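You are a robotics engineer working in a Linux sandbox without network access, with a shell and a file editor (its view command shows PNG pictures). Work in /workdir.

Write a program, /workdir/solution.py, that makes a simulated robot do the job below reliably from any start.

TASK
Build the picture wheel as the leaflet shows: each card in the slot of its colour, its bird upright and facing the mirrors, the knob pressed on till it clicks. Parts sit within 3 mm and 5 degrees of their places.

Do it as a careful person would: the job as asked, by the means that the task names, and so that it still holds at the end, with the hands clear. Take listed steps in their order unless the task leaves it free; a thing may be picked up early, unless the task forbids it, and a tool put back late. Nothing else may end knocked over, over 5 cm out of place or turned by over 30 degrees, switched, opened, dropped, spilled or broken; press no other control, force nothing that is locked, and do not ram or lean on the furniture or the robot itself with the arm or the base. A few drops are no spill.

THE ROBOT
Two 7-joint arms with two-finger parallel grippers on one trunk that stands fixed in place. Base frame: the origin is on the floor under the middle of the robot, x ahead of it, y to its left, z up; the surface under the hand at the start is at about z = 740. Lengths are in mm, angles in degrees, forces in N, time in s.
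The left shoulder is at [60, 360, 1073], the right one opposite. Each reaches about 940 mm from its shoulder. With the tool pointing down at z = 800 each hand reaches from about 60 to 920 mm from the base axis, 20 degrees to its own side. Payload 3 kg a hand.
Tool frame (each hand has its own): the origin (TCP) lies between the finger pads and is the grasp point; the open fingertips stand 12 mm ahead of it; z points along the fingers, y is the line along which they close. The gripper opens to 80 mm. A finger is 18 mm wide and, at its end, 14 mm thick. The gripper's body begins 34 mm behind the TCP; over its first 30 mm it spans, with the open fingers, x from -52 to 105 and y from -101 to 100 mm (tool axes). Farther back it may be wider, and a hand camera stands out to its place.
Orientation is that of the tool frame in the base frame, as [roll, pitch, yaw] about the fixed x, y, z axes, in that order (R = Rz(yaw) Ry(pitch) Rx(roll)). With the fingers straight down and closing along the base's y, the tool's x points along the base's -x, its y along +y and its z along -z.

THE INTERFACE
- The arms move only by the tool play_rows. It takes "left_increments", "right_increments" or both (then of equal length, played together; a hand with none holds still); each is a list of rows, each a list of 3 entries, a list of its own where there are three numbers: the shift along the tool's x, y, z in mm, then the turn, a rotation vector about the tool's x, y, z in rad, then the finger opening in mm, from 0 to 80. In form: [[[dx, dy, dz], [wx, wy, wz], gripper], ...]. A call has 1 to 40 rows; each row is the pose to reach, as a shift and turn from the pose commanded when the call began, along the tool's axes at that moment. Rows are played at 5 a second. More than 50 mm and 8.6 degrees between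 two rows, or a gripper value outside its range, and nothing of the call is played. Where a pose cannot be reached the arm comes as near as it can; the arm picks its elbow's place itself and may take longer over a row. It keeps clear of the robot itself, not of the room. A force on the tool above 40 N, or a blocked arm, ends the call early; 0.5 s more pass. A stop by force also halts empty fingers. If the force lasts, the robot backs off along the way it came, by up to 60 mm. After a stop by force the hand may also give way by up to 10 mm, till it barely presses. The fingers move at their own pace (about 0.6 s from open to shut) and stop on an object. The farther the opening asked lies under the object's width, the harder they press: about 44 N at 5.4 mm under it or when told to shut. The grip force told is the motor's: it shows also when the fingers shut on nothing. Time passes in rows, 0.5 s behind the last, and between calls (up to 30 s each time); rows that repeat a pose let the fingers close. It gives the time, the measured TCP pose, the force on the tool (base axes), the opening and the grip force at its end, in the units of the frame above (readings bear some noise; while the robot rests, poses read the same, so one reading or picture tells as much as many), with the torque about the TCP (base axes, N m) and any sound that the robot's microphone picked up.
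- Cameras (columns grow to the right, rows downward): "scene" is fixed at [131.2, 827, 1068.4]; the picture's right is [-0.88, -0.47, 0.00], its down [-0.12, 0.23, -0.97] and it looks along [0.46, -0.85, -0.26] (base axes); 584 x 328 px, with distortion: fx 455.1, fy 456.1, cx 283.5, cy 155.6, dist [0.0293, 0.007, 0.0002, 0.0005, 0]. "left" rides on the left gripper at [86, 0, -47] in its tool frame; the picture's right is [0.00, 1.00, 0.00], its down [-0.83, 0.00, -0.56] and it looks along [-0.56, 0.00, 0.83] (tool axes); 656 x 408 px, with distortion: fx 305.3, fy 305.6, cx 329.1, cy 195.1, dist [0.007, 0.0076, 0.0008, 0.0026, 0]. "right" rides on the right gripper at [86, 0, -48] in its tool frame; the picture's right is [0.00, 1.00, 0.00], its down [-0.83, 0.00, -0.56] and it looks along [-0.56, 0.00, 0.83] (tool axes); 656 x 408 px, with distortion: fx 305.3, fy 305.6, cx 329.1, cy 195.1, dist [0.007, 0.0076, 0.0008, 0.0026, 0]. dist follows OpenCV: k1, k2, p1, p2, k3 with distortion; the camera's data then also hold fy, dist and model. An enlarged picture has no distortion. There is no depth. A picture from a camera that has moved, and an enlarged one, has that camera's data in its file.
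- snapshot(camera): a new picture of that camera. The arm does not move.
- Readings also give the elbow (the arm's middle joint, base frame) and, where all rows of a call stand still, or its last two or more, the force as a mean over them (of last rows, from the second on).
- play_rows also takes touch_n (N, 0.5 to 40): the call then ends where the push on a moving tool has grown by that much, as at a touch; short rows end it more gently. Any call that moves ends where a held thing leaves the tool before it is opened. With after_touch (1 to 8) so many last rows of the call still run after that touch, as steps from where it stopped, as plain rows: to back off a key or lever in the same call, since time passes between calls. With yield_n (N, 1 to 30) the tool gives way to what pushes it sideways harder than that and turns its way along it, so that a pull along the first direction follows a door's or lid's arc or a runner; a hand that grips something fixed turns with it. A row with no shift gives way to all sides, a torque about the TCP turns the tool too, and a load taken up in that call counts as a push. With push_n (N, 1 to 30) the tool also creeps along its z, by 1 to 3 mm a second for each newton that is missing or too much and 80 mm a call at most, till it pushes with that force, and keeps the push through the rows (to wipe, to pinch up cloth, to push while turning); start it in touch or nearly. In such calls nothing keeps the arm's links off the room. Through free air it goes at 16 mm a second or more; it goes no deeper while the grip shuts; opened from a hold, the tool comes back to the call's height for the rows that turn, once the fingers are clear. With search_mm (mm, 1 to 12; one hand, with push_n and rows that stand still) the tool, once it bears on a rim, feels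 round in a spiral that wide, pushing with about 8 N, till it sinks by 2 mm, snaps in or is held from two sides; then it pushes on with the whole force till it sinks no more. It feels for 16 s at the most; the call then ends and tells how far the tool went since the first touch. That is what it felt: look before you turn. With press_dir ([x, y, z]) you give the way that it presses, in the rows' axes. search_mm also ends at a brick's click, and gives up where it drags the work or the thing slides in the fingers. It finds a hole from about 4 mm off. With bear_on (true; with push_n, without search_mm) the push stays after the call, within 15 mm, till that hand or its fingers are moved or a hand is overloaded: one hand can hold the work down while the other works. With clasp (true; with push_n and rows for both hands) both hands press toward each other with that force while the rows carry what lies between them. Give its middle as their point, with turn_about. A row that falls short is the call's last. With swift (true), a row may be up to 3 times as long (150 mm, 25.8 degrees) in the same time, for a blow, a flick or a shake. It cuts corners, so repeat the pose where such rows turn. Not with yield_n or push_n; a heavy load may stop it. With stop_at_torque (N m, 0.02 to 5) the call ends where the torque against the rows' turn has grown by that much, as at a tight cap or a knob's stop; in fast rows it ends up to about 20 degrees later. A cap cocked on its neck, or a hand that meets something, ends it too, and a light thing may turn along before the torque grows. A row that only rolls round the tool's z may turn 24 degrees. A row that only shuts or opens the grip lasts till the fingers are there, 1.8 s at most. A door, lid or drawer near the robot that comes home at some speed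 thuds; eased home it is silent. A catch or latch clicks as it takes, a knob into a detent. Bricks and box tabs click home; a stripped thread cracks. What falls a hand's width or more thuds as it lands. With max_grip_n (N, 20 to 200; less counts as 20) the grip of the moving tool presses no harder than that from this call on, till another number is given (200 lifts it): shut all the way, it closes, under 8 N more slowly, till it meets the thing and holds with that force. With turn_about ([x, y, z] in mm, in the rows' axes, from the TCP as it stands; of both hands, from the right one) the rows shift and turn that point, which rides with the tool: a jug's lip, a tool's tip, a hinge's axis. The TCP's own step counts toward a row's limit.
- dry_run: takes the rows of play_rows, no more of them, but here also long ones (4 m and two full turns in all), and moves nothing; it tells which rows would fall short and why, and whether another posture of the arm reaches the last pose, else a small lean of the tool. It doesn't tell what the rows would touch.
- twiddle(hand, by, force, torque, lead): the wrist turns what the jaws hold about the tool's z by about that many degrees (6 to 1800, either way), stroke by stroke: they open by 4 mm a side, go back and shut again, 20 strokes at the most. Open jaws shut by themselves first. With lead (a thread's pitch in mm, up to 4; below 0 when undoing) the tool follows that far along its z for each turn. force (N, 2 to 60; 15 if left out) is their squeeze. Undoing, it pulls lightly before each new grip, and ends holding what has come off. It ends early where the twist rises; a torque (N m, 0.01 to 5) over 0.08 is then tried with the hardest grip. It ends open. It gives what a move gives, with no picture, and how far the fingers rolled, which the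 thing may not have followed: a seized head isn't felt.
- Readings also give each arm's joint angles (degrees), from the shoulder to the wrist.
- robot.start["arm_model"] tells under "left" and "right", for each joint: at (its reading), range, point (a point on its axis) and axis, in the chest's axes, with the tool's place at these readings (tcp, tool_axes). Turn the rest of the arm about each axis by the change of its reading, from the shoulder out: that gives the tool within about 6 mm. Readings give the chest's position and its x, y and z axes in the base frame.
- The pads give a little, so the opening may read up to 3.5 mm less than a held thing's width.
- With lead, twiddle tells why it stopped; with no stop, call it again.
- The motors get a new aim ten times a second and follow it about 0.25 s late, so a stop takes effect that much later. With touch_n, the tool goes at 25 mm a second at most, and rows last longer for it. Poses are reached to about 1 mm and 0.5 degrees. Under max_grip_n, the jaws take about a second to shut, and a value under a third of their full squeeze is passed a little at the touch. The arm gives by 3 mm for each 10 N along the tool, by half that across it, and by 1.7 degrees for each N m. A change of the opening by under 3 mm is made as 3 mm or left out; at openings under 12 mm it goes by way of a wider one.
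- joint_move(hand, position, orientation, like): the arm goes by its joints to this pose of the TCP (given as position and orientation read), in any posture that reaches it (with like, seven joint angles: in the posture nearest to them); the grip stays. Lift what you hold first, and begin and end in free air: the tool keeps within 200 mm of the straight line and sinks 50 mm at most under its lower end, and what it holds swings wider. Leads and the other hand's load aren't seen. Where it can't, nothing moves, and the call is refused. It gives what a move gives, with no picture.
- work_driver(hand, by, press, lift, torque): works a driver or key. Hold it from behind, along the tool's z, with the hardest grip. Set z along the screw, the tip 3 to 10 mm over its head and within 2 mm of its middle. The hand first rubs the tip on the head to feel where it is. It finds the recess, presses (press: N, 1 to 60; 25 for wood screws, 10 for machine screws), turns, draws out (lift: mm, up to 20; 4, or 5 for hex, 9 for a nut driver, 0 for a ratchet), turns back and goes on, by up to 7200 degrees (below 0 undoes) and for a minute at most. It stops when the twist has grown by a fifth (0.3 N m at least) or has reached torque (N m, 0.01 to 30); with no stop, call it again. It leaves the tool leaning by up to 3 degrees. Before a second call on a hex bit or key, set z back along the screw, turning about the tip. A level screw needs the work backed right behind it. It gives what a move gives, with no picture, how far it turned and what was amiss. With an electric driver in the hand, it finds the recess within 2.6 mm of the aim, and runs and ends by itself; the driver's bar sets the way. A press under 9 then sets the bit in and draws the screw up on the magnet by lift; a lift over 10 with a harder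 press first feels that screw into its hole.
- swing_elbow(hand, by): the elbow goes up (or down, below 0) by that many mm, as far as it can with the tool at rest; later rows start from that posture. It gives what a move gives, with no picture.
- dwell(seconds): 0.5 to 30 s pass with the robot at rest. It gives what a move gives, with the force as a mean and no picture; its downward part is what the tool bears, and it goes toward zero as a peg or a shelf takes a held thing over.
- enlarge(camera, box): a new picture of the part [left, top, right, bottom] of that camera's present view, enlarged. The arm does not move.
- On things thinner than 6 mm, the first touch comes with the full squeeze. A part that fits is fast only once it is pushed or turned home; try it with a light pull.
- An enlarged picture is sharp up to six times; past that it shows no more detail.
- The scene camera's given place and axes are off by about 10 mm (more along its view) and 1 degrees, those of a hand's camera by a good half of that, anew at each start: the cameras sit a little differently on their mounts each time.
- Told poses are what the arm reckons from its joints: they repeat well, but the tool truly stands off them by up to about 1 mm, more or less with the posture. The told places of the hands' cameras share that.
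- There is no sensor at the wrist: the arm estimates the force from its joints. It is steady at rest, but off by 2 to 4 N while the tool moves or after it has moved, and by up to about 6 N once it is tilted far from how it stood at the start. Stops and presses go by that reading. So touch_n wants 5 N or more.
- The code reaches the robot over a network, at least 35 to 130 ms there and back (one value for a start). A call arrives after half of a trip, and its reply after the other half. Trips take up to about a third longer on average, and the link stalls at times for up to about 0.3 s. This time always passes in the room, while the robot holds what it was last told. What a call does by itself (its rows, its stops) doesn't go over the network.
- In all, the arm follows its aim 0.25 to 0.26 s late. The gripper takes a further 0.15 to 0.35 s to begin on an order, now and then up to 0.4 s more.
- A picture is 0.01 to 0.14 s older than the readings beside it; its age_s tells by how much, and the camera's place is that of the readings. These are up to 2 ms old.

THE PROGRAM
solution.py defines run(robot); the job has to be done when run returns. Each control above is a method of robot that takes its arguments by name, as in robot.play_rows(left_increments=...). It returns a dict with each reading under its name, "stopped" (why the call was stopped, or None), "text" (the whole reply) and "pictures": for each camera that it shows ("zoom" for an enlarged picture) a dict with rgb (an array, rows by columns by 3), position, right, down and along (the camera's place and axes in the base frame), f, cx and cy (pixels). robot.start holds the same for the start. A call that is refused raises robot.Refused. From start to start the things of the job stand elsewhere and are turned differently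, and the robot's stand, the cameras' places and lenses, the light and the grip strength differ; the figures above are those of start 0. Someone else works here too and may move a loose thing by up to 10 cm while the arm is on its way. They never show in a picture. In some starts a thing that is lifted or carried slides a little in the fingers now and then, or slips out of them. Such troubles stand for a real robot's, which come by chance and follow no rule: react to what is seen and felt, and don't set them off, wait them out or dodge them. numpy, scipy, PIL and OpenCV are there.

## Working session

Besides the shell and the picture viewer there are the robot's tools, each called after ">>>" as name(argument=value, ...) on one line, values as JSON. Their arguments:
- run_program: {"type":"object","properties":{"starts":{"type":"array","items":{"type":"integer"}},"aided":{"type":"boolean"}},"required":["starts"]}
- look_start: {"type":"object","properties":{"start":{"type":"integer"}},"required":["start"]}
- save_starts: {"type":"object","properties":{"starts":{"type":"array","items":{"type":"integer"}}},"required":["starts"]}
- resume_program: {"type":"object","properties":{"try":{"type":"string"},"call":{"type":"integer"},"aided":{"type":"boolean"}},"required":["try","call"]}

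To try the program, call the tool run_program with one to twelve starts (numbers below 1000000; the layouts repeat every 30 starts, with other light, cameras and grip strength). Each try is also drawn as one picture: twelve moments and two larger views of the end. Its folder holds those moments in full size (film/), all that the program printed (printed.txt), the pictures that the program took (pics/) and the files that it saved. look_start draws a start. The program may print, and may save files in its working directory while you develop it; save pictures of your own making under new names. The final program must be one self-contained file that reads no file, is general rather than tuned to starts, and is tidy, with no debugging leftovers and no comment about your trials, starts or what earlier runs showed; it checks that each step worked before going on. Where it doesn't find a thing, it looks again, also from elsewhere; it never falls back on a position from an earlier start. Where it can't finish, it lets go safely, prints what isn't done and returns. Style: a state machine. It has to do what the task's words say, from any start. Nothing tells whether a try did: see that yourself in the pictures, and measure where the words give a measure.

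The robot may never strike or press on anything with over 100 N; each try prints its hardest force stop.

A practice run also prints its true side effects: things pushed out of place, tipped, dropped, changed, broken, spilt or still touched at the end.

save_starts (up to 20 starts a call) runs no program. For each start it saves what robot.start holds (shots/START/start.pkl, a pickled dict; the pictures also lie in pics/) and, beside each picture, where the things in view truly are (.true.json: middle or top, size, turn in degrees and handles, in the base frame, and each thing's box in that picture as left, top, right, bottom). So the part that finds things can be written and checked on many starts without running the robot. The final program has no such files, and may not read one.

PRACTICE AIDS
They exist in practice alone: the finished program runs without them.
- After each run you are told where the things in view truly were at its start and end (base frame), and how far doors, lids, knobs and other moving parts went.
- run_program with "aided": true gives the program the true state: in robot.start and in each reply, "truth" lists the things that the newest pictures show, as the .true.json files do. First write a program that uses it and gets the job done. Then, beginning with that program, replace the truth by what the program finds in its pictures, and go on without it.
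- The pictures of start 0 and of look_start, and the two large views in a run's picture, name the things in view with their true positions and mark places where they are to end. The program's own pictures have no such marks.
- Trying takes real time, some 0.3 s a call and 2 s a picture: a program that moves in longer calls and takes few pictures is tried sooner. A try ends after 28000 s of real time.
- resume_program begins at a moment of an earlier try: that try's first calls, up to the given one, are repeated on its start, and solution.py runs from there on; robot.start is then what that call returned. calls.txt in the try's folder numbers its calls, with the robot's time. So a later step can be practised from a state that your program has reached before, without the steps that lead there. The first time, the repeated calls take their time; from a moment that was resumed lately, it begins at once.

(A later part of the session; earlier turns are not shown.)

```bash
cd /workdir && ls && wc -l src/*.py && cat src/a_head.py && cat dev/build.py
```

```text
dev
pics
runs
shots
solution.py
src
src_bak1
src_bak2
src_bak3
src_bak4
start0
tmp
   96 src/a_head.py
   80 src/b_models.py
  117 src/c_parts.py
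  255 src/d_fit.py
  160 src/e_find.py
  213 src/f_hand.py
  166 src/g_scene.py
  748 src/h_job.py
 1835 total
"""Builds the picture wheel: bearing, platter, mirror drum, eight bird cards and the knob.

Every part is found by its colour and then measured by fitting its outline to enlarged pictures of
the hand cameras, which calibrate themselves on the foot. The left hand threads on bearing and
platter, the right hand the rest, and whichever hand is free watches from the side. A state machine
takes the leaflet's steps in order and checks each in new pictures before it goes on.
Lengths are in mm and angles in degrees; a pose is a 4 x 4 matrix in the base frame.
"""
import contextlib
import functools
import itertools

import cv2
import numpy as np
from scipy.spatial import ConvexHull
from scipy.spatial.transform import Rotation

# ---------------------------------------------------------------- geometry

X, Y, Z = np.eye(3)


def first(items):
    return items[0]


def unit(v):
    return np.asarray(v, float) / max(np.linalg.norm(v), 1e-9)


def turn(axis, degrees):
    return Rotation.from_rotvec(unit(axis) * np.radians(degrees)).as_matrix()


def pose(place=(0, 0, 0), axes=np.eye(3)):
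    matrix = np.eye(4)
    matrix[:3, :3], matrix[:3, 3] = axes, place
    return matrix


def inverse(matrix):
    return np.linalg.inv(matrix)


def carry(matrix, points):
    return np.asarray(points, float) @ matrix[:3, :3].T + matrix[:3, 3]


def shifted(matrix, by):
    return pose(matrix[:3, 3] + by, matrix[:3, :3])


def gap(a, b):
    """Distance between the origins of two poses."""
    return float(np.linalg.norm(a[:3, 3] - b[:3, 3]))


def twist(a, b):
    """Angle between the axes of two poses."""
    return float(np.degrees(Rotation.from_matrix(a[:3, :3].T @ b[:3, :3]).magnitude()))


def angle(a, b):
    return float(np.degrees(np.arccos(np.clip(unit(a) @ unit(b), -1, 1))))


def bearing_of(v):
    return float(np.degrees(np.arctan2(v[1], v[0])))


def toward(degrees):
    return turn(Z, degrees) @ X


def wrap(degrees, period=360.0):
    return (degrees + period / 2) % period - period / 2


def align(a, b):
    """The smallest rotation that takes direction a to direction b."""
    axis = np.cross(a, b)
    if np.linalg.norm(axis) < 1e-9:
        axis = np.cross(a, X if abs(unit(a)[0]) < 0.9 else Y)
    return turn(axis, angle(a, b))


def tool_axes(yaw, pitch=0.0):
    """Fingers down with the camera facing yaw; a positive pitch swings the fingers that way."""
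    return turn(Z, yaw) @ turn(Y, -pitch) @ np.diag([-1.0, 1.0, -1.0])


def yaw_of(tool):
    """The yaw that the tool has once it is swung upright the shortest way."""
    (x, y, z), across = tool[:3, 2], tool[:3, 1]
    return bearing_of(across[:2] + across[2] * np.array([x, y]) / max(1 - z, 1e-6)) - 90

"""build.py [final] [RUN@CALL[@state] ...] [extra.py]"""
import sys,glob,re,pickle,base64
s=''.join(open(f).read() if i==0 else '\n'+open(f).read() for i,f in enumerate(sorted(glob.glob('/workdir/src/*.py'))))
s=re.sub(r'\n{4,}','\n\n\n',s).rstrip()+'\n'
if 'final' not in sys.argv: s+=open('/workdir/dev/hooks.py').read()
def resume_text(run,call,state=None):
    snap=[x for x in pickle.load(open(f'/workdir/runs/{run}/snaps.pkl','rb')) if x[0]==call and state in (None,x[1])][-1]
    L=pickle.load(open(f'/workdir/runs/{run}/rec.pkl','rb'))
    last=[{k:v for k,v in e[2].items() if k.startswith(('left_','right_'))} for e in L[:call+1] if isinstance(e[2],dict) and 'left_position' in e[2]][-1]
    print('resume at',snap[:2])
    clock=[e[2]['clock'] for e in L[:call+1] if isinstance(e[2],dict) and 'clock' in e[2]][-1]
    return '\nimport base64\n_RESUMES.append(_pk.loads(base64.b64decode(%r)))\n'%base64.b64encode(pickle.dumps((snap,last,clock)))
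if __name__=='__main__':
    A=sys.argv[1:]
    for a in A:
        if '@' in a:
            f=a.split('@'); s+=resume_text(f[0],int(f[1]),f[2] if len(f)>2 else None)
    for a in A:
        if a.endswith('.py'): s+=open(a).read()
    open('/workdir/solution.py','w').write(s); compile(s,'solution.py','exec'); print(len(s.split('\n')),'lines')
```

```bash
cd /workdir && cat src/h_job.py | sed -n 1,420p
```

```text
# ---------------------------------------------------------------- the job

ORDER = ("bearing", "platter", "drum") + COLOURS + ("knob",)
LOOKOUTS = ((640, 240), (520, 0), (450, 400), (760, 420), (760, 60), (400, 180))
MOST_LEAN, UNFIT = 24.0, 45.0
# Ways in which the knob's hole may face, in the tool frame, for one handing over to make it face down.
EASY_HOLES = [turn(axis, by) @ -Z for axis in (X, -X, -Y) for by in range(0, 61, 10)]
HEADROOM = 133.0
MEETING = np.array([480.0, 0.0, 250.0])
MOST_TRIES = 10


class Job:
    """The state machine. Each state is a method that returns the next one, or None at the end."""

    def __init__(self, robot):
        readings = [robot.start]
        self.left, self.right = Hand(robot, "left", readings), Hand(robot, "right", readings)
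        self.scene = Scene()
        self.name, self.hand, self.other = "foot", self.right, self.left
        self.order, self.tries = list(ORDER), dict.fromkeys(("foot",) + ORDER, 0)
        self.calibrated = self.hole_seen = self.in_doubt = self.wheel_lost = self.on_wheel = False
        self.reviewed, self.rechecked = set(), set()
        self.views, self.blocked = [], []

    def run(self, state=None):
        state = state or self.survey
        while state is not None:
            try:
                state = state()
            except Trouble as trouble:
                print(f"{self.name}: {trouble}")
                self.tries[self.name] += 1
                state = self.recover if self.tries[self.name] < MOST_TRIES else self.give_up
                if self.tries[self.name] > MOST_TRIES + 1:
                    state = self.report

    # ------------------------------------------------------------ getting about

    def partner(self, hand):
        return self.left if hand is self.right else self.right

    def room(self, hand, poses, partner=True):
        """How far the hand, at these poses, stays from the leaflet and the other hand."""
        tall = [self.partner(hand).body()] * partner + [self.scene.leaflet] * (self.scene.leaflet is not None)
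        points = np.vstack([cloud(body.shapes, body.pose) for body in tall] + [np.zeros((1, 3))])
        shapes = hand.shapes()
        return min(clearance(shapes, at, points) for at in poses)

    def raised(self, hand, at):
        return shifted(at, Z * max(0.0, self.scene.table + HEADROOM - lowest(hand.shapes(), at)))

    def travel(self, hand, target, within=5.0):
        """Up, over all that stands on the table, and down again; the other hand makes way."""
        if gap(hand.tool, target) < 12 and twist(hand.tool, target) < 8:
            return hand.reach(target, within=within)
        aloft = shifted(self.raised(hand, pose(hand.tool[:3, 3] - Z * 50, tool_axes(yaw_of(hand.tool)))), Z * 50)
        if hand.elbow_astray() and self.room(hand, [aloft]) > 35 and hand.strain(aloft) == 0:
            hand.move(self.raised(hand, hand.tool), aloft)
            hand.raise_elbow(aloft)
        start, end, partner = self.raised(hand, hand.tool), self.raised(hand, target), self.partner(hand)
        crossing = hand.side * (end[1, 3] - partner.tool[1, 3]) < 120 and not partner.part
        if crossing or self.room(hand, [end]) < min(12 if partner.part else 25, self.room(hand, [end], False)):
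            self.park(partner)
        wanted, ways = min(20, self.room(hand, [start, end]) - 2), []
        for detour in (0, 60, -60, 120, 200):
            via = self.raised(hand, shifted(hand.between(start, end, [0.5])[0], (-detour, 0.3 * abs(detour) * hand.side, 0.3 * detour)))
            on_way = hand.between(start, via, (0.35, 0.7, 1)) + hand.between(via, end, (0.3, 0.65))
            strain = max(map(hand.strain, on_way)) - max(hand.strain(start), hand.strain(end))
            ways.append((max(0, wanted - self.room(hand, on_way)) + 0.2 * max(0, strain - 10), via))
            if ways[-1][0] == 0:
                break
        return hand.reach(start, min(ways, key=first)[1], end, target, within=within)

    def park(self, hand):
        self.travel(hand, pose((450, 480 * hand.side, self.scene.table + 300), tool_axes(0)), within=40)

    def vantages(self, hand, point, yaws, distance=240, pitch=-3, thing=None):
        """Poses that look at a point from these yaws (mirrored for the left hand), those with a free view first."""
        bodies, found = self.scene.bodies(but=thing) if thing else [], []
        for yaw in yaws:
            ways = []
            for nearer, lean in ((0, 0), (40, 0), (30, -18), (0, 18), (50, -32)):
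                at = self.raised(hand, hand.vantage(point, distance - nearer, -hand.side * yaw, pitch + lean))
                if hand.strain(at) < 25 and self.room(hand, [at], False) > 15:
                    hidden = not unhidden((at @ hand.eye)[:3, 3], point[None], bodies)[0]
                    ways.append((2 * hidden + 2 * (hand.strain(at) > 0) + (self.room(hand, [at]) < 30), at))
                    if ways[-1][0] == 0:
                        break
            found += sorted(ways, key=first)[:1]
        return [at for _, at in sorted(found, key=first)]

    def look_from(self, hand, at, point, radius):
        self.travel(hand, at, within=30)
        return hand.look(point, radius, [self.partner(hand).body()])

    def view_of(self, hand, point, radius, yaws, distance=240, pitch=-3):
        """A picture of a point from the first of these yaws that has room."""
        for at in self.vantages(hand, point, yaws, distance, pitch)[:1]:
            return self.look_from(hand, at, point if radius else None, radius)
        raise Trouble("there is no room to look")

    def take_post(self, yaw=90):
        """Brings the free hand to where it sees the wheel from the side."""
        other, tip = self.other, carry(self.scene.at["foot"], Z * TIP_HEIGHT)
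        posts = [other.vantage(tip, distance, -yaw * other.side, 40) for distance in (360, 400, 440)]
        if min(gap(other.tool, post) for post in posts) > 20:
            self.travel(other, max(posts, key=lambda post: min(30, self.room(other, [self.raised(other, post)]))), within=30)

    def watch(self, point, radius, yaw=90):
        self.take_post(yaw)
        return self.other.look(point, radius, [self.hand.body()])

    # ------------------------------------------------------------ finding things

    def measure(self, hand, name, rough):
        """Looks at a thing from two sides and notes its pose; tells whether it is there."""
        point = middle_of(name, rough)
        yaws = (-8, 46, 120, -45, 180) if name in COLOURS else (0, 75, 130, -45, 180)
        extent = EXTENT["platter" if name == "foot" and "platter" in self.scene.built else name]
        poses = self.vantages(hand, point, yaws, 240 + 40 * (extent > 60), thing=name)
        self.views = [self.look_from(hand, at, point, extent + 14) for at in poses[:2]]
        if not self.views:
            return False
        body = self.scene.identify(self.views, name, rough, 12)
        if body.quality > GOOD:
            self.scene.at[name] = body.pose
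        return body.quality > GOOD

    def overlook(self, hand, point):
        return self.view_of(hand, point, None, (0, 40, 90, 140), 440, -12)

    def find(self, hand, name):
        """Measures a thing where it was seen last, or else looks all over the table for it."""
        last = self.scene.at.get(name)
        if last is not None and self.measure(hand, name, last):
            return
        if name != "foot":
            self.scene.at.pop(name, None)
        for x, y in ([] if last is None else [last[:2, 3] * (1, hand.side)]) + list(LOOKOUTS):
            yaws = np.roll((0, 40, 90, 140), -self.tries[name])
            for at in self.vantages(hand, np.array([x, y * hand.side, self.scene.table]), yaws, 440, -12)[:1]:
                self.travel(hand, at, within=30)
                seen = []
                for view in hand.scan(name in COLOURS, [self.partner(hand).body()]):
                    seen += [body for body in self.scene.sightings(view, name, True) if hand.side * body.place[1] > -260]
                    if any(body.quality > 0.7 for body in seen):
                        break
                if any(self.measure(hand, name, body.pose) for body in sorted(seen, key=lambda body: -body.quality)[:2]):
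                    return
        raise Trouble(f"the {name} is nowhere to be seen")

    def note_cards(self, view):
        """Notes the cards that a wide view shows, so that the hand keeps clear of them."""
        for colour in COLOURS:
            if colour not in self.scene.built:
                seen = self.scene.sightings(view, colour)
                if seen and seen[0].quality > GOOD:
                    self.scene.at[colour] = seen[0].pose

    # ------------------------------------------------------------ states: getting to know the table

    def survey(self):
        scene = self.scene
        overviews = {}
        for hand in (self.left, self.right):
            hand.mount.reset()
            overviews[hand] = self.overlook(hand, np.array([640, 240 * hand.side, scene.table]))
        scene.leaflet = find_leaflet(overviews.values(), scene.table)
        scene.at.pop("foot", None)
        seen = [body for view in overviews.values() for body in scene.sightings(view, "foot")]
        if seen:
            scene.at["foot"] = max(seen, key=lambda body: body.quality).pose
        self.calibrate(self.right)
        reference = scene.at["foot"]
        self.calibrate(self.left)
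        if gap(reference, scene.at["foot"]) > 5:
            raise Trouble("the two hands do not see the foot in the same place")
        self.left.mount.offset = reference[:3, 3] - scene.at["foot"][:3, 3]
        scene.at["foot"], scene.table = reference, reference[2, 3]
        scene.leaflet = find_leaflet(overviews.values(), scene.table)
        for hand, name in ((self.left, "platter"), (self.left, "bearing"), (self.right, "drum"), (self.right, "knob")):
            for body in scene.sightings(overviews[hand], name)[:1]:
                scene.at[name] = body.pose
        self.note_cards(overviews[self.right])
        self.calibrated = True
        return self.next_step

    def calibrate(self, hand):
        """Finds how the camera sits on the hand, from views of the foot from all round."""
        self.park(self.partner(hand))
        if "foot" not in self.scene.at:
            self.find(hand, "foot")
        point = middle_of("foot", self.scene.at["foot"])
        views = []
        for yaw, pitch, distance in ((-45, 0, 270), (0, -15, 270), (50, 20, 280), (90, 40, 330), (135, -5, 260), (190, -20, 270)):
            at = self.raised(hand, hand.vantage(point, distance, -hand.side * yaw, pitch))
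            if self.room(hand, [at]) > 25 and hand.strain(at) < 10:
                views.append(self.look_from(hand, at, point, EXTENT["foot"] + 15))
        foot = Body(MODELS["foot"], self.scene.at["foot"], (15, 15, 6, 0.1, 0.1, 0))
        for reach in (30, 4, 1.5):
            fit(views, [foot], reach, self.scene.bodies(but="foot"), loose=0.3, calibrate=hand.mount)
        if foot.quality < 0.75 or len(views) < 4:
            raise Trouble(f"the {hand.name} camera could not be calibrated")
        self.scene.at["foot"] = foot.pose

    def next_step(self):
        scene = self.scene
        undone = [name for name in self.order if name not in scene.built]
        stage = undone[0] if undone else "end"
        self.hand, self.other = (self.left, self.right) if stage in ("bearing", "platter") else (self.right, self.left)
        if stage in ("knob", "end") and stage not in self.reviewed:
            self.reviewed.add(stage)
            return self.review
        if not undone:
            return self.finish
        self.name = stage
        if self.other.side * (self.other.tool[1, 3] - scene.at["foot"][1, 3]) < 200:
            self.park(self.other)
        if self.on_wheel:
            return self.check
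        if stage in COLOURS and not self.serves(bearing_of(-scene.seat(stage)[:3, 0])):
            return self.turn_wheel
        return self.locate

    # ------------------------------------------------------------ states: taking a part

    def locate(self):
        scene, name = self.scene, self.name
        if name == "drum":
            cards = [scene.at[colour][:3, 3] for colour in COLOURS if colour in scene.at]
            if 0 < len(cards) < len(COLOURS):
                point = np.median(cards, axis=0)
                self.note_cards(self.view_of(self.hand, point, 150, (0, 30, -30, 60), 340))
        self.find(self.hand, name)
        if name == "knob":
            self.seek_hole()
        return self.grasp

    def note_hole(self, view, centre):
        """Turns the knob's pose to where a view shows its hole, if it does."""
        way, plainness = find_hole(view, centre)
        if plainness > 0.4:
            self.scene.at["knob"], self.hole_seen = pose(centre, align(-Z, way)), True
        return plainness > 0.4

    def seek_hole(self):
        centre = self.scene.at["knob"][:3, 3]
        if any(self.note_hole(view, centre) for view in self.views) or self.hole_seen:
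            return
        for at in self.vantages(self.hand, centre, (190, 110, 30, -50), 260, 18, "knob"):
            view = self.look_from(self.hand, at, centre, EXTENT["knob"])
            ball = fit([view], [Body(MODELS["knob"], pose(centre), (1, 1, 1, 0, 0, 0))], 3)
            if self.note_hole(view, ball.place):
                return

    def onward(self, hand, hold):
        """How poorly a way of holding the part serves to put it on; from UNFIT on it has to change hands."""
        if by_edges(self.name, hold):
            square = abs(hold[2, 0] * hold[1, 1]) > 0.99 and middle_of(self.name, hold)[0] < 0
            return UNFIT + 15 + 10 * hold[0, 2] + 30 * (not square)
        if lean(hold) > MOST_LEAN + 8:
            return UNFIT + (180 - lean(hold)) / 4 + 10 * hold[0, 2] + inverse(hold)[2, 3] / 10
        tool = self.mounting_pose(hand, hold)
        return lean(hold) / 2 + 2 * hand.strain(shifted(tool, Z * 60)) + 20 * (abs(hand.roll(tool)) > 130)

    def grasps(self, hand):
        """Poses of the tool on the part, each with how poorly it serves the step that follows."""
        at = self.scene.at[self.name]
        if self.name != "knob":
            yield from ((at @ grip, self.onward(hand, inverse(grip))) for grip in grips(self.name) if lean(at @ grip) < 62)
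            return
        for yaw, pitch in itertools.product(range(0, 360, 5), (0, -15, -30, 12)):
            axes = tool_axes(yaw, pitch)
            if self.hole_seen:
                hole = axes.T @ -at[:3, 2]
                cost = min(1.4 * angle(hole, Z), 10 + 1.4 * angle(hole, max(EASY_HOLES, key=hole.dot)), 34) / 3
            else:
                cost = abs(pitch) / 5
            yield pose(at[:3, 3], axes) @ pose(-Z * (GRIPS["knob"][0] - 2 + abs(pitch) / 15)), cost + abs(pitch) / 15

    def best_grasp(self, hand, nadir):
        """The grasp that is least awkward and keeps clearest of all else, and its cost."""
        name, scene = self.name, self.scene
        points, best = scene.obstacles(but=name), (np.inf, None)
        for tool, cost in self.grasps(hand):
            width, opening = span(name, inverse(tool) @ scene.at[name])
            jaws = fingers(round(opening))
            cost += abs(hand.roll(tool)) / 100 + 2 * hand.strain(tool) + max(0, lean(tool) - 30) / 2
            cost += 40 * sum(gap(tool, at) < 10 and abs(wrap(yaw_of(tool) - yaw_of(at), 180)) < 25 for at in self.blocked)
            cost += 10 * max(0, scene.table + (-1 if name in COLOURS else 1) - lowest(jaws, tool))
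            cost += 2 * max(0, scene.table + 19 - lowest(PALM, tool))
            if cost < best[0] and nadir is not None:
                cost += 150 * clutter(nadir, tool, width / 2 + 3, opening / 2 + 16, scene.table)
            if cost < best[0]:
                room = min(clearance(jaws + PALM, tool @ pose(-Z * up), points) for up in (0, APPROACH))
                cost += 3 * max(0, 8 - room) if room > -1 else np.inf
            best = min(best, (cost, tool), key=first)
        return best

    def take(self, hand, hold, standoff):
        """Has a last look at the part, and shuts the fingers on it so that it lies in them at hold."""
        name, scene, partner = self.name, self.scene, self.partner(hand)
        width, hand.opening = span(name, hold)
        self.travel(hand, scene.at[name] @ inverse(hold) @ pose(-Z * standoff))
        view = hand.look(middle_of(name, scene.at[name]), EXTENT[name] + 6, [partner.body()])
        if partner.part:
            slack = (1, 1, 1) + (0.5 * (name != "knob"),) * 3
        elif angle(scene.at[name][:3, 2], Z) > 20 and name != "knob":
            slack = (1, 1, 1, 0.5, 0.5, 0.5)
        else:
            slack = (2, 0.2, 0.2, 0.2, 0.5, 0.5) if name in COLOURS else (2, 2, 0.5 + (name == "knob")) + (0.5 * (name != "knob"),) * 3
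        part = fit([view], [Body(scene.shapes(name), scene.at[name], slack)], 4, scene.bodies(but=name))
        if part.quality < (0.5 if name in COLOURS else 0.8) * GOOD or gap(part.pose, scene.at[name]) > 3 + bool(partner.part):
            raise Trouble(f"the {name} is not where it was")
        tool = part.pose @ inverse(hold)
        hand.settle(tool @ pose(-Z * (APPROACH - 10)), within=0.7)
        if hand.lower(tool, step=3) > 2.5:
            self.blocked.append(tool)
            raise Trouble(f"the fingers met something on their way to the {name}")
        hand.grip(0, 20 if by_edges(name, hold) else GRIPS[name][1])
        if not max(1.0, width - 5) < hand.width < width + 2.5:
            raise Trouble(f"the fingers did not close on the {name}")
        hand.part, hand.hold, hand.hold_width = name, hold, hand.width
        del scene.at[name]

    def grasp(self):
        name, scene, nadir = self.name, self.scene, None
        at = scene.at[name]
        if name in ("bearing", "knob"):
            nadir = self.view_of(self.hand, at[:3, 3], 45, (75, 120, 10, 170), 240, -30)
        cost, tool = self.best_grasp(self.hand, nadir)
        if cost > UNFIT:
            rival = self.best_grasp(self.other, nadir)
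            if rival[0] < cost - 10:
                self.hand, self.other, tool = self.other, self.hand, rival[1]
        if tool is None:
            if name in COLOURS:  # there may be room once the other cards have left their holders
                self.order.remove(name)
                self.order.insert(-1, name)
            raise Trouble(f"there is no way to take the {name}")
        if name in COLOURS:
            self.in_doubt = self.tries[name] > 0 or angle(at[:3, 2], Z) > 12
            if not self.in_doubt:
                scene.holders[name] = at
        self.take(self.hand, inverse(tool) @ at, APPROACH)
        self.hand.move(shifted(self.hand.tool, Z * 25), step=8)
        return self.consider

    # ------------------------------------------------------------ states: a part in the hand

    def refit_load(self, views, wheel=None):
        """Measures how the part lies in the fingers, and the wheel with it; tells how far either moved."""
        name, hand, scene = self.name, self.hand, self.scene
        slack = (4, 4, 4, 0, 0, 0) if name == "knob" else (3, 3, 4, 3, 3, 1.5)
        if name in COLOURS:
            slack = (np.array([(4, 0.7, 4), (0.7, 8, 0.7)]) @ np.abs(hand.hold[:3, :3])).ravel()
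        among, parts = scene.bodies(but="foot") if wheel is not None else scene.bodies(), []
        for slide in (0, 7, 14):
            parts.append(Body(MODELS[name], shifted(hand.load, slide * hand.tool[:3, 2]), slack))
            for reach in (6, 4):
                fit(views, parts[-1:] + [wheel] * (wheel is not None), reach, among, loose=[0.1] + [1.0] * (len(views) - 1), rounds=5)
            if parts[-1].quality > 0.7:
                break
        part = max(parts, key=lambda body: body.quality)
        if part.quality < GOOD:
            raise Trouble(f"the {name} does not lie in the fingers as it should")
        moved = gap(part.pose, hand.load)
        hand.hold = inverse(hand.tool) @ part.pose
        if wheel is not None:
            self.wheel_lost = wheel.quality < GOOD
            if self.wheel_lost:
                raise Trouble("the wheel is not where it was")
            moved = max(moved, gap(wheel.pose, scene.at["foot"]))
            scene.at["foot"] = wheel.pose
        return moved

    def consider(self):
        """Goes on to put the part on, if it is known to lie in the fingers the right way round."""
        if self.name == "knob":
            return self.inspect_knob
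        if by_edges(self.name, self.hand.hold) and self.best_meeting() is None:
            self.tries[self.name] += 1
            return self.set_down if self.tries[self.name] < MOST_TRIES else self.give_up
        if self.name in COLOURS and self.in_doubt:
            return self.inspect_card
        return self.aim if self.onward(self.hand, self.hand.hold) < UNFIT else self.hand_over

    def show(self, yaw, pitch):
        """Holds the part out over the wheel, and looks at it with both cameras."""
        hand, radius = self.hand, EXTENT[self.name] + 5
        self.travel(hand, pose(carry(self.scene.at["foot"], Z * 215) + Y * 40 * hand.side, tool_axes(-yaw * hand.side, pitch)))
        point = middle_of(self.name, hand.load)
        return [hand.look(point, radius), self.watch(point, radius)]

    def inspect_card(self):
        """Finds which way round a card lies in the fingers, from a view of its picture."""
        hand = self.hand
        for yaw, pitch in ((90, 65),) if by_edges(self.name, hand.hold) else ((20, 0), (160, 0)):
            views = self.show(yaw, pitch)
            card = self.scene.recognise(views, self.name, [Body(MODELS[self.name], hand.load @ flip, FALLEN) for flip in CARD_FLIPS], 14)
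            if card.quality > GOOD and any(angle(card.pose[:3, 0], view.place - middle_of(self.name, card.pose)) < 76 for view in views):
                hand.hold, self.in_doubt = inverse(hand.tool) @ card.pose, False
                self.refit_load(views)
                return self.consider
        raise Trouble(f"the picture of the {self.name} card does not show")

    def inspect_knob(self):
        """Finds the hole of the knob in the fingers; unless it can face down, the other hand takes over."""
        hand = self.hand
        if self.hole_seen and lean(hand.hold) > 2 * MOST_LEAN:
            return self.hand_over
        self.hole_seen = False
        for pitch in (65, 0):
            views = self.show(90, pitch)
            self.refit_load(views)
            if any(self.note_hole(view, hand.load[:3, 3]) for view in views[::-1]):
                hand.hold = inverse(hand.tool) @ self.scene.at.pop("knob")
                return self.aim if lean(hand.hold) < MOST_LEAN else self.hand_over
```

```bash
cd /workdir && cat src/h_job.py | sed -n 420,760p
```

```text
                return self.aim if lean(hand.hold) < MOST_LEAN else self.hand_over
        return self.hand_over

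    def takeovers(self):
        """Poses of the free hand on the part, in the frame of the hand that has it, each with its cost."""
        hold, steps = self.hand.hold, range(-60, 61, 10)
        if self.name != "knob":
            yield from ((hold @ grip, self.onward(self.other, inverse(grip))) for grip in grips(self.name)
                        if not by_edges(self.name, inverse(grip)))
            return
        for about_y, about_x, spin in itertools.product(steps, steps, (90, -90)):
            axes = turn(Y, about_y) @ turn(X, 180 + about_x) @ turn(Z, spin)
            off = angle(axes[:, 2], -hold[:3, 2])
            cost = self.hole_seen * (off / 2 if off < MOST_LEAN - 4 else 35 - off / 10)
            yield pose(hold[:3, 3], axes) @ pose(-Z * GRIPS["knob"][0]), cost + np.hypot(about_y, about_x) / 15

    def best_meeting(self):
        """Poses of both tools, leaning toward each other, in which they can hold the part together; None if there are none."""
        giver, taker = self.hand, self.other
        tips, palm = cloud(fingers(giver.width), pose()), cloud(PALM, pose())
        best, least = None, np.inf
        for grasp, cost in sorted(self.takeovers(), key=lambda each: each[1]):
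            if cost >= least:
                break
            jaws = fingers(round(span(self.name, inverse(grasp) @ giver.hold)[1]))
            on_way = [grasp @ pose(-Z * back) for back in (0, 12, 25)]
            if any(min(clearance(jaws, at, tips) + 5, clearance(jaws + PALM, at, palm), clearance(PALM, at, tips)) < 6 for at in on_way):
                continue
            level = align(Z - grasp[:3, 2], Y * taker.side)
            for spin in range(0, 360, 15):
                axes = turn(Y, spin) @ level
                tool = pose(MEETING + Z * self.scene.table - axes @ giver.hold[:3, 3], axes)
                total = cost
                for hand, at in ((giver, tool), (taker, tool @ grasp)):
                    total += hand.strain(at) + max(0, abs(hand.roll(at) - 47 * hand.side) - 70) / 4
                    total += max(0, angle(at[:3, 2], -Z) - 70) / 10
                if total < least:
                    best, least = (tool, grasp), total
        return best

    def hand_over(self):
        """Passes the part to the other hand, in which it lies another way round."""
        name, giver, taker = self.name, self.hand, self.other
        self.tries[name] += 1
        if self.tries[name] >= MOST_TRIES:
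            return self.give_up
        meeting = self.best_meeting()
        if meeting is None:
            return self.set_down
        tool, grasp = meeting
        hold = inverse(grasp) @ giver.hold
        self.travel(giver, tool)
        self.refit_load([giver.look(middle_of(name, giver.load), EXTENT[name] + 6)])
        self.scene.at[name] = giver.load
        try:
            self.take(taker, hold, 2 * APPROACH)
        except Trouble:
            self.scene.at.pop(name)
            taker.let_go()
            raise
        self.hand, self.other = taker, giver
        giver.let_go()
        giver.move(giver.tool @ pose(-Z * 95))
        return self.consider

    def free_spot(self, radius):
        """A place on the bare table with nothing round it."""
        hand, scene = self.hand, self.scene
        point = scene.at["foot"][:3, 3] + Y * hand.side * 230
        view = self.overlook(hand, point)
        bare, _, places = from_above(view, stain("table", view.rgb), scene.table, 3.0)
        space = 3.0 * cv2.distanceTransform((cv2.blur(bare, (3, 3)) > 0.7).astype(np.uint8), cv2.DIST_L2, 5)
        score = np.minimum(space, radius) - 0.03 * np.linalg.norm(places - point, axis=-1)
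        score -= np.maximum(0, 200 - hand.side * (places[..., 1] - scene.at["foot"][1, 3])) + np.maximum(0, np.abs(places[..., 0] - 540) - 170)
        return places[np.unravel_index(np.argmax(score), score.shape)]

    def set_down(self):
        """Puts the part on the bare table."""
        name, hand, scene = self.name, self.hand, self.scene
        spot = self.free_spot(EXTENT[name] + 50)
        axes = tool_axes(-70 * hand.side)
        if name != "knob":
            ways = (axes @ hand.hold[:3, :3]).T
            axes = align(max([*ways, *-ways], key=Z.dot), Z) @ axes
        tool = pose(spot - axes @ hand.hold[:3, 3], axes)
        tool = shifted(tool, Z * (scene.table - lowest(hand.shapes(), tool)))
        self.travel(hand, shifted(tool, Z * 15))
        hand.lower(shifted(tool, -Z * 1.0), touch=6, step=2.5)
        scene.at[name] = hand.load
        hand.let_go()
        return self.locate

    # ------------------------------------------------------------ states: putting a part on

    def mounting_pose(self, hand, hold):
        """The pose of a tool that holds the part at its seat."""
        name, seat = self.name, self.scene.seat(self.name)
        if name == "platter":
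            seat = pose(seat[:3, 3], turn(Z, self.first_slot()))
        turns = (0,) if name in COLOURS + ("platter",) else range(0, 360, 45)
        tools = [seat @ pose(axes=turn(Z, by)) @ inverse(hold) for by in turns]
        return min(tools, key=lambda tool: 0.05 * abs(wrap(yaw_of(tool))) + 9 * hand.strain(shifted(tool, Z * 60)))

    def entry(self):
        """How far above its seat the part begins to go on."""
        return SLOT_DEPTH if self.name in COLOURS else TIP_HEIGHT + UNDERSIDE.get(self.name, 0) - SEAT[self.name]

    def aim(self):
        """Holds the part over its place, and measures both together with the two cameras."""
        name, hand, scene = self.name, self.hand, self.scene
        for _ in range(3):
            self.travel(hand, self.raised(hand, shifted(self.mounting_pose(hand, hand.hold), Z * (self.entry() + 8))))
            middle = middle_of(name, hand.load)
            if name in COLOURS:
                point, radius = (middle + scene.seat(name)[:3, 3]) / 2 + Z * 10, 80
            else:
                point, radius = carry(scene.at["foot"], Z * (95 if name == "platter" else 120)), 100 if name == "platter" else 70
            views = [hand.look(middle if name == "platter" else point, radius if name in COLOURS else EXTENT[name] + 25), self.watch(point, radius)]
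            if name == "platter":
                views.append(self.watch(point, radius, 140 if scene.at["foot"][0, 3] < 520 else 45))
            if self.refit_load(views, scene.wheel(1.2)) < 4:
                return self.insert
        raise Trouble(f"the {name} does not keep still over its place")

    def insert(self):
        name, hand, scene = self.name, self.hand, self.scene
        seated = self.mounting_pose(hand, hand.hold)
        hover = shifted(seated, Z * (self.entry() + 3))
        floor = carry(scene.at["foot"], Z * (TIP_HEIGHT - 29))[2]
        goal = shifted(seated, Z * (-0.7 if name in COLOURS else max(0.0, floor - seated[2, 3])))
        self.on_wheel = True
        self.rechecked.clear()
        if gap(hand.tool, hover) > 15 and hand.lower(shifted(hover, Z * 5), step=5) > 3:
            raise Trouble(f"something is in the way of the {name}")
        hand.settle(hover)
        hand.clicked = self.other.clicked = False
        allowed = 4.5 if name == "knob" else 3.5
        if hand.lower(goal, step=2 if name in COLOURS else 3) > allowed and (name not in COLOURS or self.tries[name] > 0):
            hand.feel_in(9)
        if hand.tool[2, 3] - goal[2, 3] > allowed:
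            hand.move(shifted(hover, Z * 8), step=3)
            raise Trouble(f"the {name} did not go in")
        hand.let_go()
        return self.press if name == "knob" and not hand.clicked else self.check

    def press(self):
        """Presses the knob home with the tips of the shut fingers."""
        hand = self.hand
        top = pose(carry(self.scene.seat("knob"), Z * 24), tool_axes(yaw_of(hand.tool)))
        self.travel(hand, shifted(top, Z * 25))
        hand.grip(1, 20)
        hand.settle(shifted(top, Z * 8), within=0.7)
        hand.lower(top, step=2)
        for force in (14, 22, 30):
            if not hand.clicked:
                hand.stay(10, push_n=force)
        if not hand.clicked:
            hand.move(shifted(hand.tool, -Z * 12), step=1, touch_n=7)
        hand.move(shifted(top, Z * 25), step=8)
        return self.check

    def push_down(self):
        """Pushes bearing or platter home where it has caught on the spindle, from aslant, a finger on each side."""
        name, hand, scene = self.name, self.hand, self.scene
        top = carry(scene.seat(name), Z * MODELS[name][0].points[:, 2].max())
        high_side = -25 * scene.at[name][:3, 2] * (1, 1, 0)
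        homes = [pose(top + high_side, tool_axes(yaw, -53)) @ pose((8.3, 0, -13.6)) for yaw in range(0, 360, 15)]
        points = scene.obstacles(but=name)
        home = min(homes, key=lambda at: hand.strain(at) + hand.strain(at @ pose(-Z * 60)) + abs(hand.roll(at)) / 50
                   + max(0, 15 - clearance(PALM, at, points)) + max(0, 30 - self.room(hand, [at @ pose(-Z * 60)], False)))
        above = shifted(home, Z * (gap(scene.at[name], scene.seat(name)) + 7))
        hand.opening = 15.0
        self.travel(hand, above @ pose(-Z * APPROACH))
        hand.settle(above @ pose(-Z * (APPROACH - 10)), within=0.7)
        if hand.lower(above) < 3:
            hand.lower(shifted(home, -Z * 3), touch=20, step=2)
        hand.move(hand.tool @ pose((0, 0, -45)), step=10)
        return self.check

    def check(self):
        name, hand, scene = self.name, self.hand, self.scene
        point = middle_of(name, scene.seat(name))
        yaw = -hand.side * bearing_of(-scene.seat(name)[:3, 0])
        yaws = sorted((yaw + 45, yaw - 45, yaw + 135, yaw - 135), key=lambda each: abs(wrap(each - 70)) > 100) if name in COLOURS else (0, 50, 130)
        radius = EXTENT[name] + (25 if name != "platter" else 8)
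        views = [self.view_of(hand, point, radius, yaws, 240, 5), self.watch(point, radius)]
        scene.at.pop(name, None)
        part = scene.seated_fit(views, name)
        self.on_wheel = False
        if name == "knob" and part.quality > GOOD and not (hand.clicked or self.other.clicked):
            self.tries[name] += 1
            proud = gap(part.pose, scene.seat(name)) > 1.2
            if self.tries[name] < MOST_TRIES and (proud or self.tries[name] < 3):
                return self.press
        if not scene.is_seated(name, part):
            if part.quality < GOOD:
                raise Trouble(f"the {name} is not on the wheel")
            print(f"{name}: it does not sit right")
            self.tries[name] += 1
            scene.at[name] = part.pose
            if self.tries[name] >= MOST_TRIES:
                return self.give_up
            threaded = name in ("bearing", "platter") and part.place[2] < scene.table + TIP_HEIGHT - 24
            return self.press if name == "knob" else self.push_down if threaded else self.grasp
        if name == "platter":
            scene.at["foot"] = pose(scene.at["foot"][:3, 3], turn(Z, bearing_of(part.pose[:3, 0])))
        scene.set_built(scene.built + [name])
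        return self.next_step

    # ------------------------------------------------------------ states: the wheel as a whole

    def serves(self, azimuth, margin=0):
        """Whether the right hand can put a card into a slot that lies this way from the spindle."""
        slots = [pose(self.scene.at["foot"][:3, 3], turn(Z, azimuth + off)) @ self.scene.on_foot("red") for off in (-margin, margin)]
        tools = [slot @ pose(Z * (GRIPS["red"][0] + up), tool_axes(-90)) for slot in slots for up in (0, 85)]
        return abs(wrap(azimuth + 15)) < 115 - margin and max(map(self.right.strain, tools)) == 0

    def first_slot(self):
        """The way that a slot should lie from the spindle, for the hand to serve it and up to three after it."""
        def run(azimuth):
            return np.cumprod([self.serves(azimuth - 45 * k, 8) for k in range(4)]).sum()
        return max(np.arange(67.5, -125, -7.5), key=run)

    def twist_drum(self, by, back):
        """Takes the drum by its collar, turns it, and turns it back by a little."""
        top = carry(self.scene.at["foot"], Z * (SEAT["drum"] + 66))
        hand = min((self.right, self.left), key=lambda each: each.strain(pose(top, tool_axes(-80 * each.side))))
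        collar = pose(top, tool_axes(-80 * hand.side - by / 2))
        hand.opening = 40.0
        self.travel(hand, shifted(collar, Z * 25))
        hand.settle(shifted(collar, Z * 20), within=0.7)
        if hand.lower(collar) > 2.5:
            raise Trouble("the fingers met something on their way to the drum's collar")
        hand.grip(0, 20)
        start = hand.tool
        hand.move(*[pose(start[:3, 3], turn(Z, each) @ start[:3, :3]) for each in (by / 2, by, by - back)], rest=1)
        hand.let_go()

    def turn_wheel(self):
        """Brings the next slot round to where the hand can serve it and the three after it."""
        scene = self.scene
        self.find(self.right, "foot")
        by = wrap(self.first_slot() - bearing_of(-scene.seat(self.name)[:3, 0]) - 10) + 10
        self.twist_drum(by + 4 * np.sign(by), 4 * np.sign(by))
        scene.at["foot"] = scene.at["foot"] @ pose(axes=turn(Z, by))
        self.find(self.right, "foot")
        if not self.serves(bearing_of(-scene.seat(self.name)[:3, 0])):
            raise Trouble("the wheel did not come round")
        return self.next_step

    def straighten(self, colour):
        """Sets a card that leans in its slot upright, by a pinch at its top."""
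        tools = [self.scene.seat(colour) @ pose(Z * 55, tool_axes(yaw)) for yaw in (90, -90)]
        hand, tool = min(itertools.product((self.right, self.left), tools),
                         key=lambda way: way[0].strain(way[1]) + way[0].side + abs(way[0].roll(way[1])) / 100)
        hand.opening = 22.0
        self.travel(hand, shifted(tool, Z * 20))
        hand.settle(shifted(tool, Z * 14))
        if hand.lower(tool, step=3) > 2.5:
            raise Trouble(f"the fingers met something on their way to the {colour} card")
        hand.grip(0, 20)
        hand.let_go()

    def review(self):
        """Looks over all that is built; what is amiss is put right or done again."""
        scene = self.scene
        point = carry(scene.at["foot"], Z * 75)
        views = [self.look_from(self.right, at, point, 95) for at in self.vantages(self.right, point, (170, 80, -10, 35, 125), 280, 0)[:3]]
        views.append(self.watch(point, 85))
        self.wheel_lost = fit(views, [scene.wheel(1.5)], 4, scene.bodies(but="foot"), loose=0.6).quality < GOOD
        if self.wheel_lost:
            self.reviewed.clear()
            raise Trouble("the wheel is not where it was")
        mends = []
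        for name in [each for each in scene.built if each not in ("bearing", "platter")]:
            part = scene.seated_fit(views, name)
            skew = wrap(bearing_of(part.pose[:3, 0]) - bearing_of(scene.seat(name)[:3, 0]), 45)
            if not scene.is_seated(name, part) and name not in self.rechecked:
                print(f"{name}: it needs a closer look")
                self.rechecked.add(name)
                scene.set_built([each for each in scene.built if each != name])
                self.on_wheel = True
                self.tries[name] += 1
                self.reviewed.clear()
                return self.next_step if self.tries[name] < MOST_TRIES else self.give_up
            if name in COLOURS and angle(part.pose[:3, 2], Z) > 3:
                mends.append((name, self.straighten, (name,)))
            elif name == "drum" and abs(skew) > 2.6 and "knob" not in scene.built:
                mends.append((name, self.twist_drum, (-skew, 0)))
        mends = [mend for mend in mends if self.tries[mend[0]] < MOST_TRIES - 2]
        for name, mend, arguments in mends:
            self.tries[name] += 1
            mend(*arguments)
        return self.review if mends else self.next_step

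    # ------------------------------------------------------------ states: when it goes wrong, and the end

    def recover(self):
        hand, scene = self.hand, self.scene
        if not self.calibrated:
            return self.survey
        if not hand.part and hand.opening == 0:
            if self.name not in scene.at and self.name not in scene.built:
                scene.at[self.name] = pose(hand.tool[:3, 3] * (1, 1, 0) + Z * (scene.table + BOARD))
                self.on_wheel = np.linalg.norm((hand.tool - scene.at["foot"])[:2, 3]) < 110
            hand.let_go()
        if self.wheel_lost:
            self.park(hand)
            self.find(self.other, "foot")
            self.wheel_lost = False
        return self.consider if hand.part else self.next_step

    def give_up(self):
        if self.hand.part:
            self.set_down()
        return self.finish

    def finish(self):
        for hand in (self.right, self.left):
            self.park(hand)
        return self.report

    def report(self):
        undone = [name for name in ORDER if name not in self.scene.built]
        print("Not done: " + ", ".join(undone) if undone else "The picture wheel is built.")


def run(robot):
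    Job(robot).run()
```

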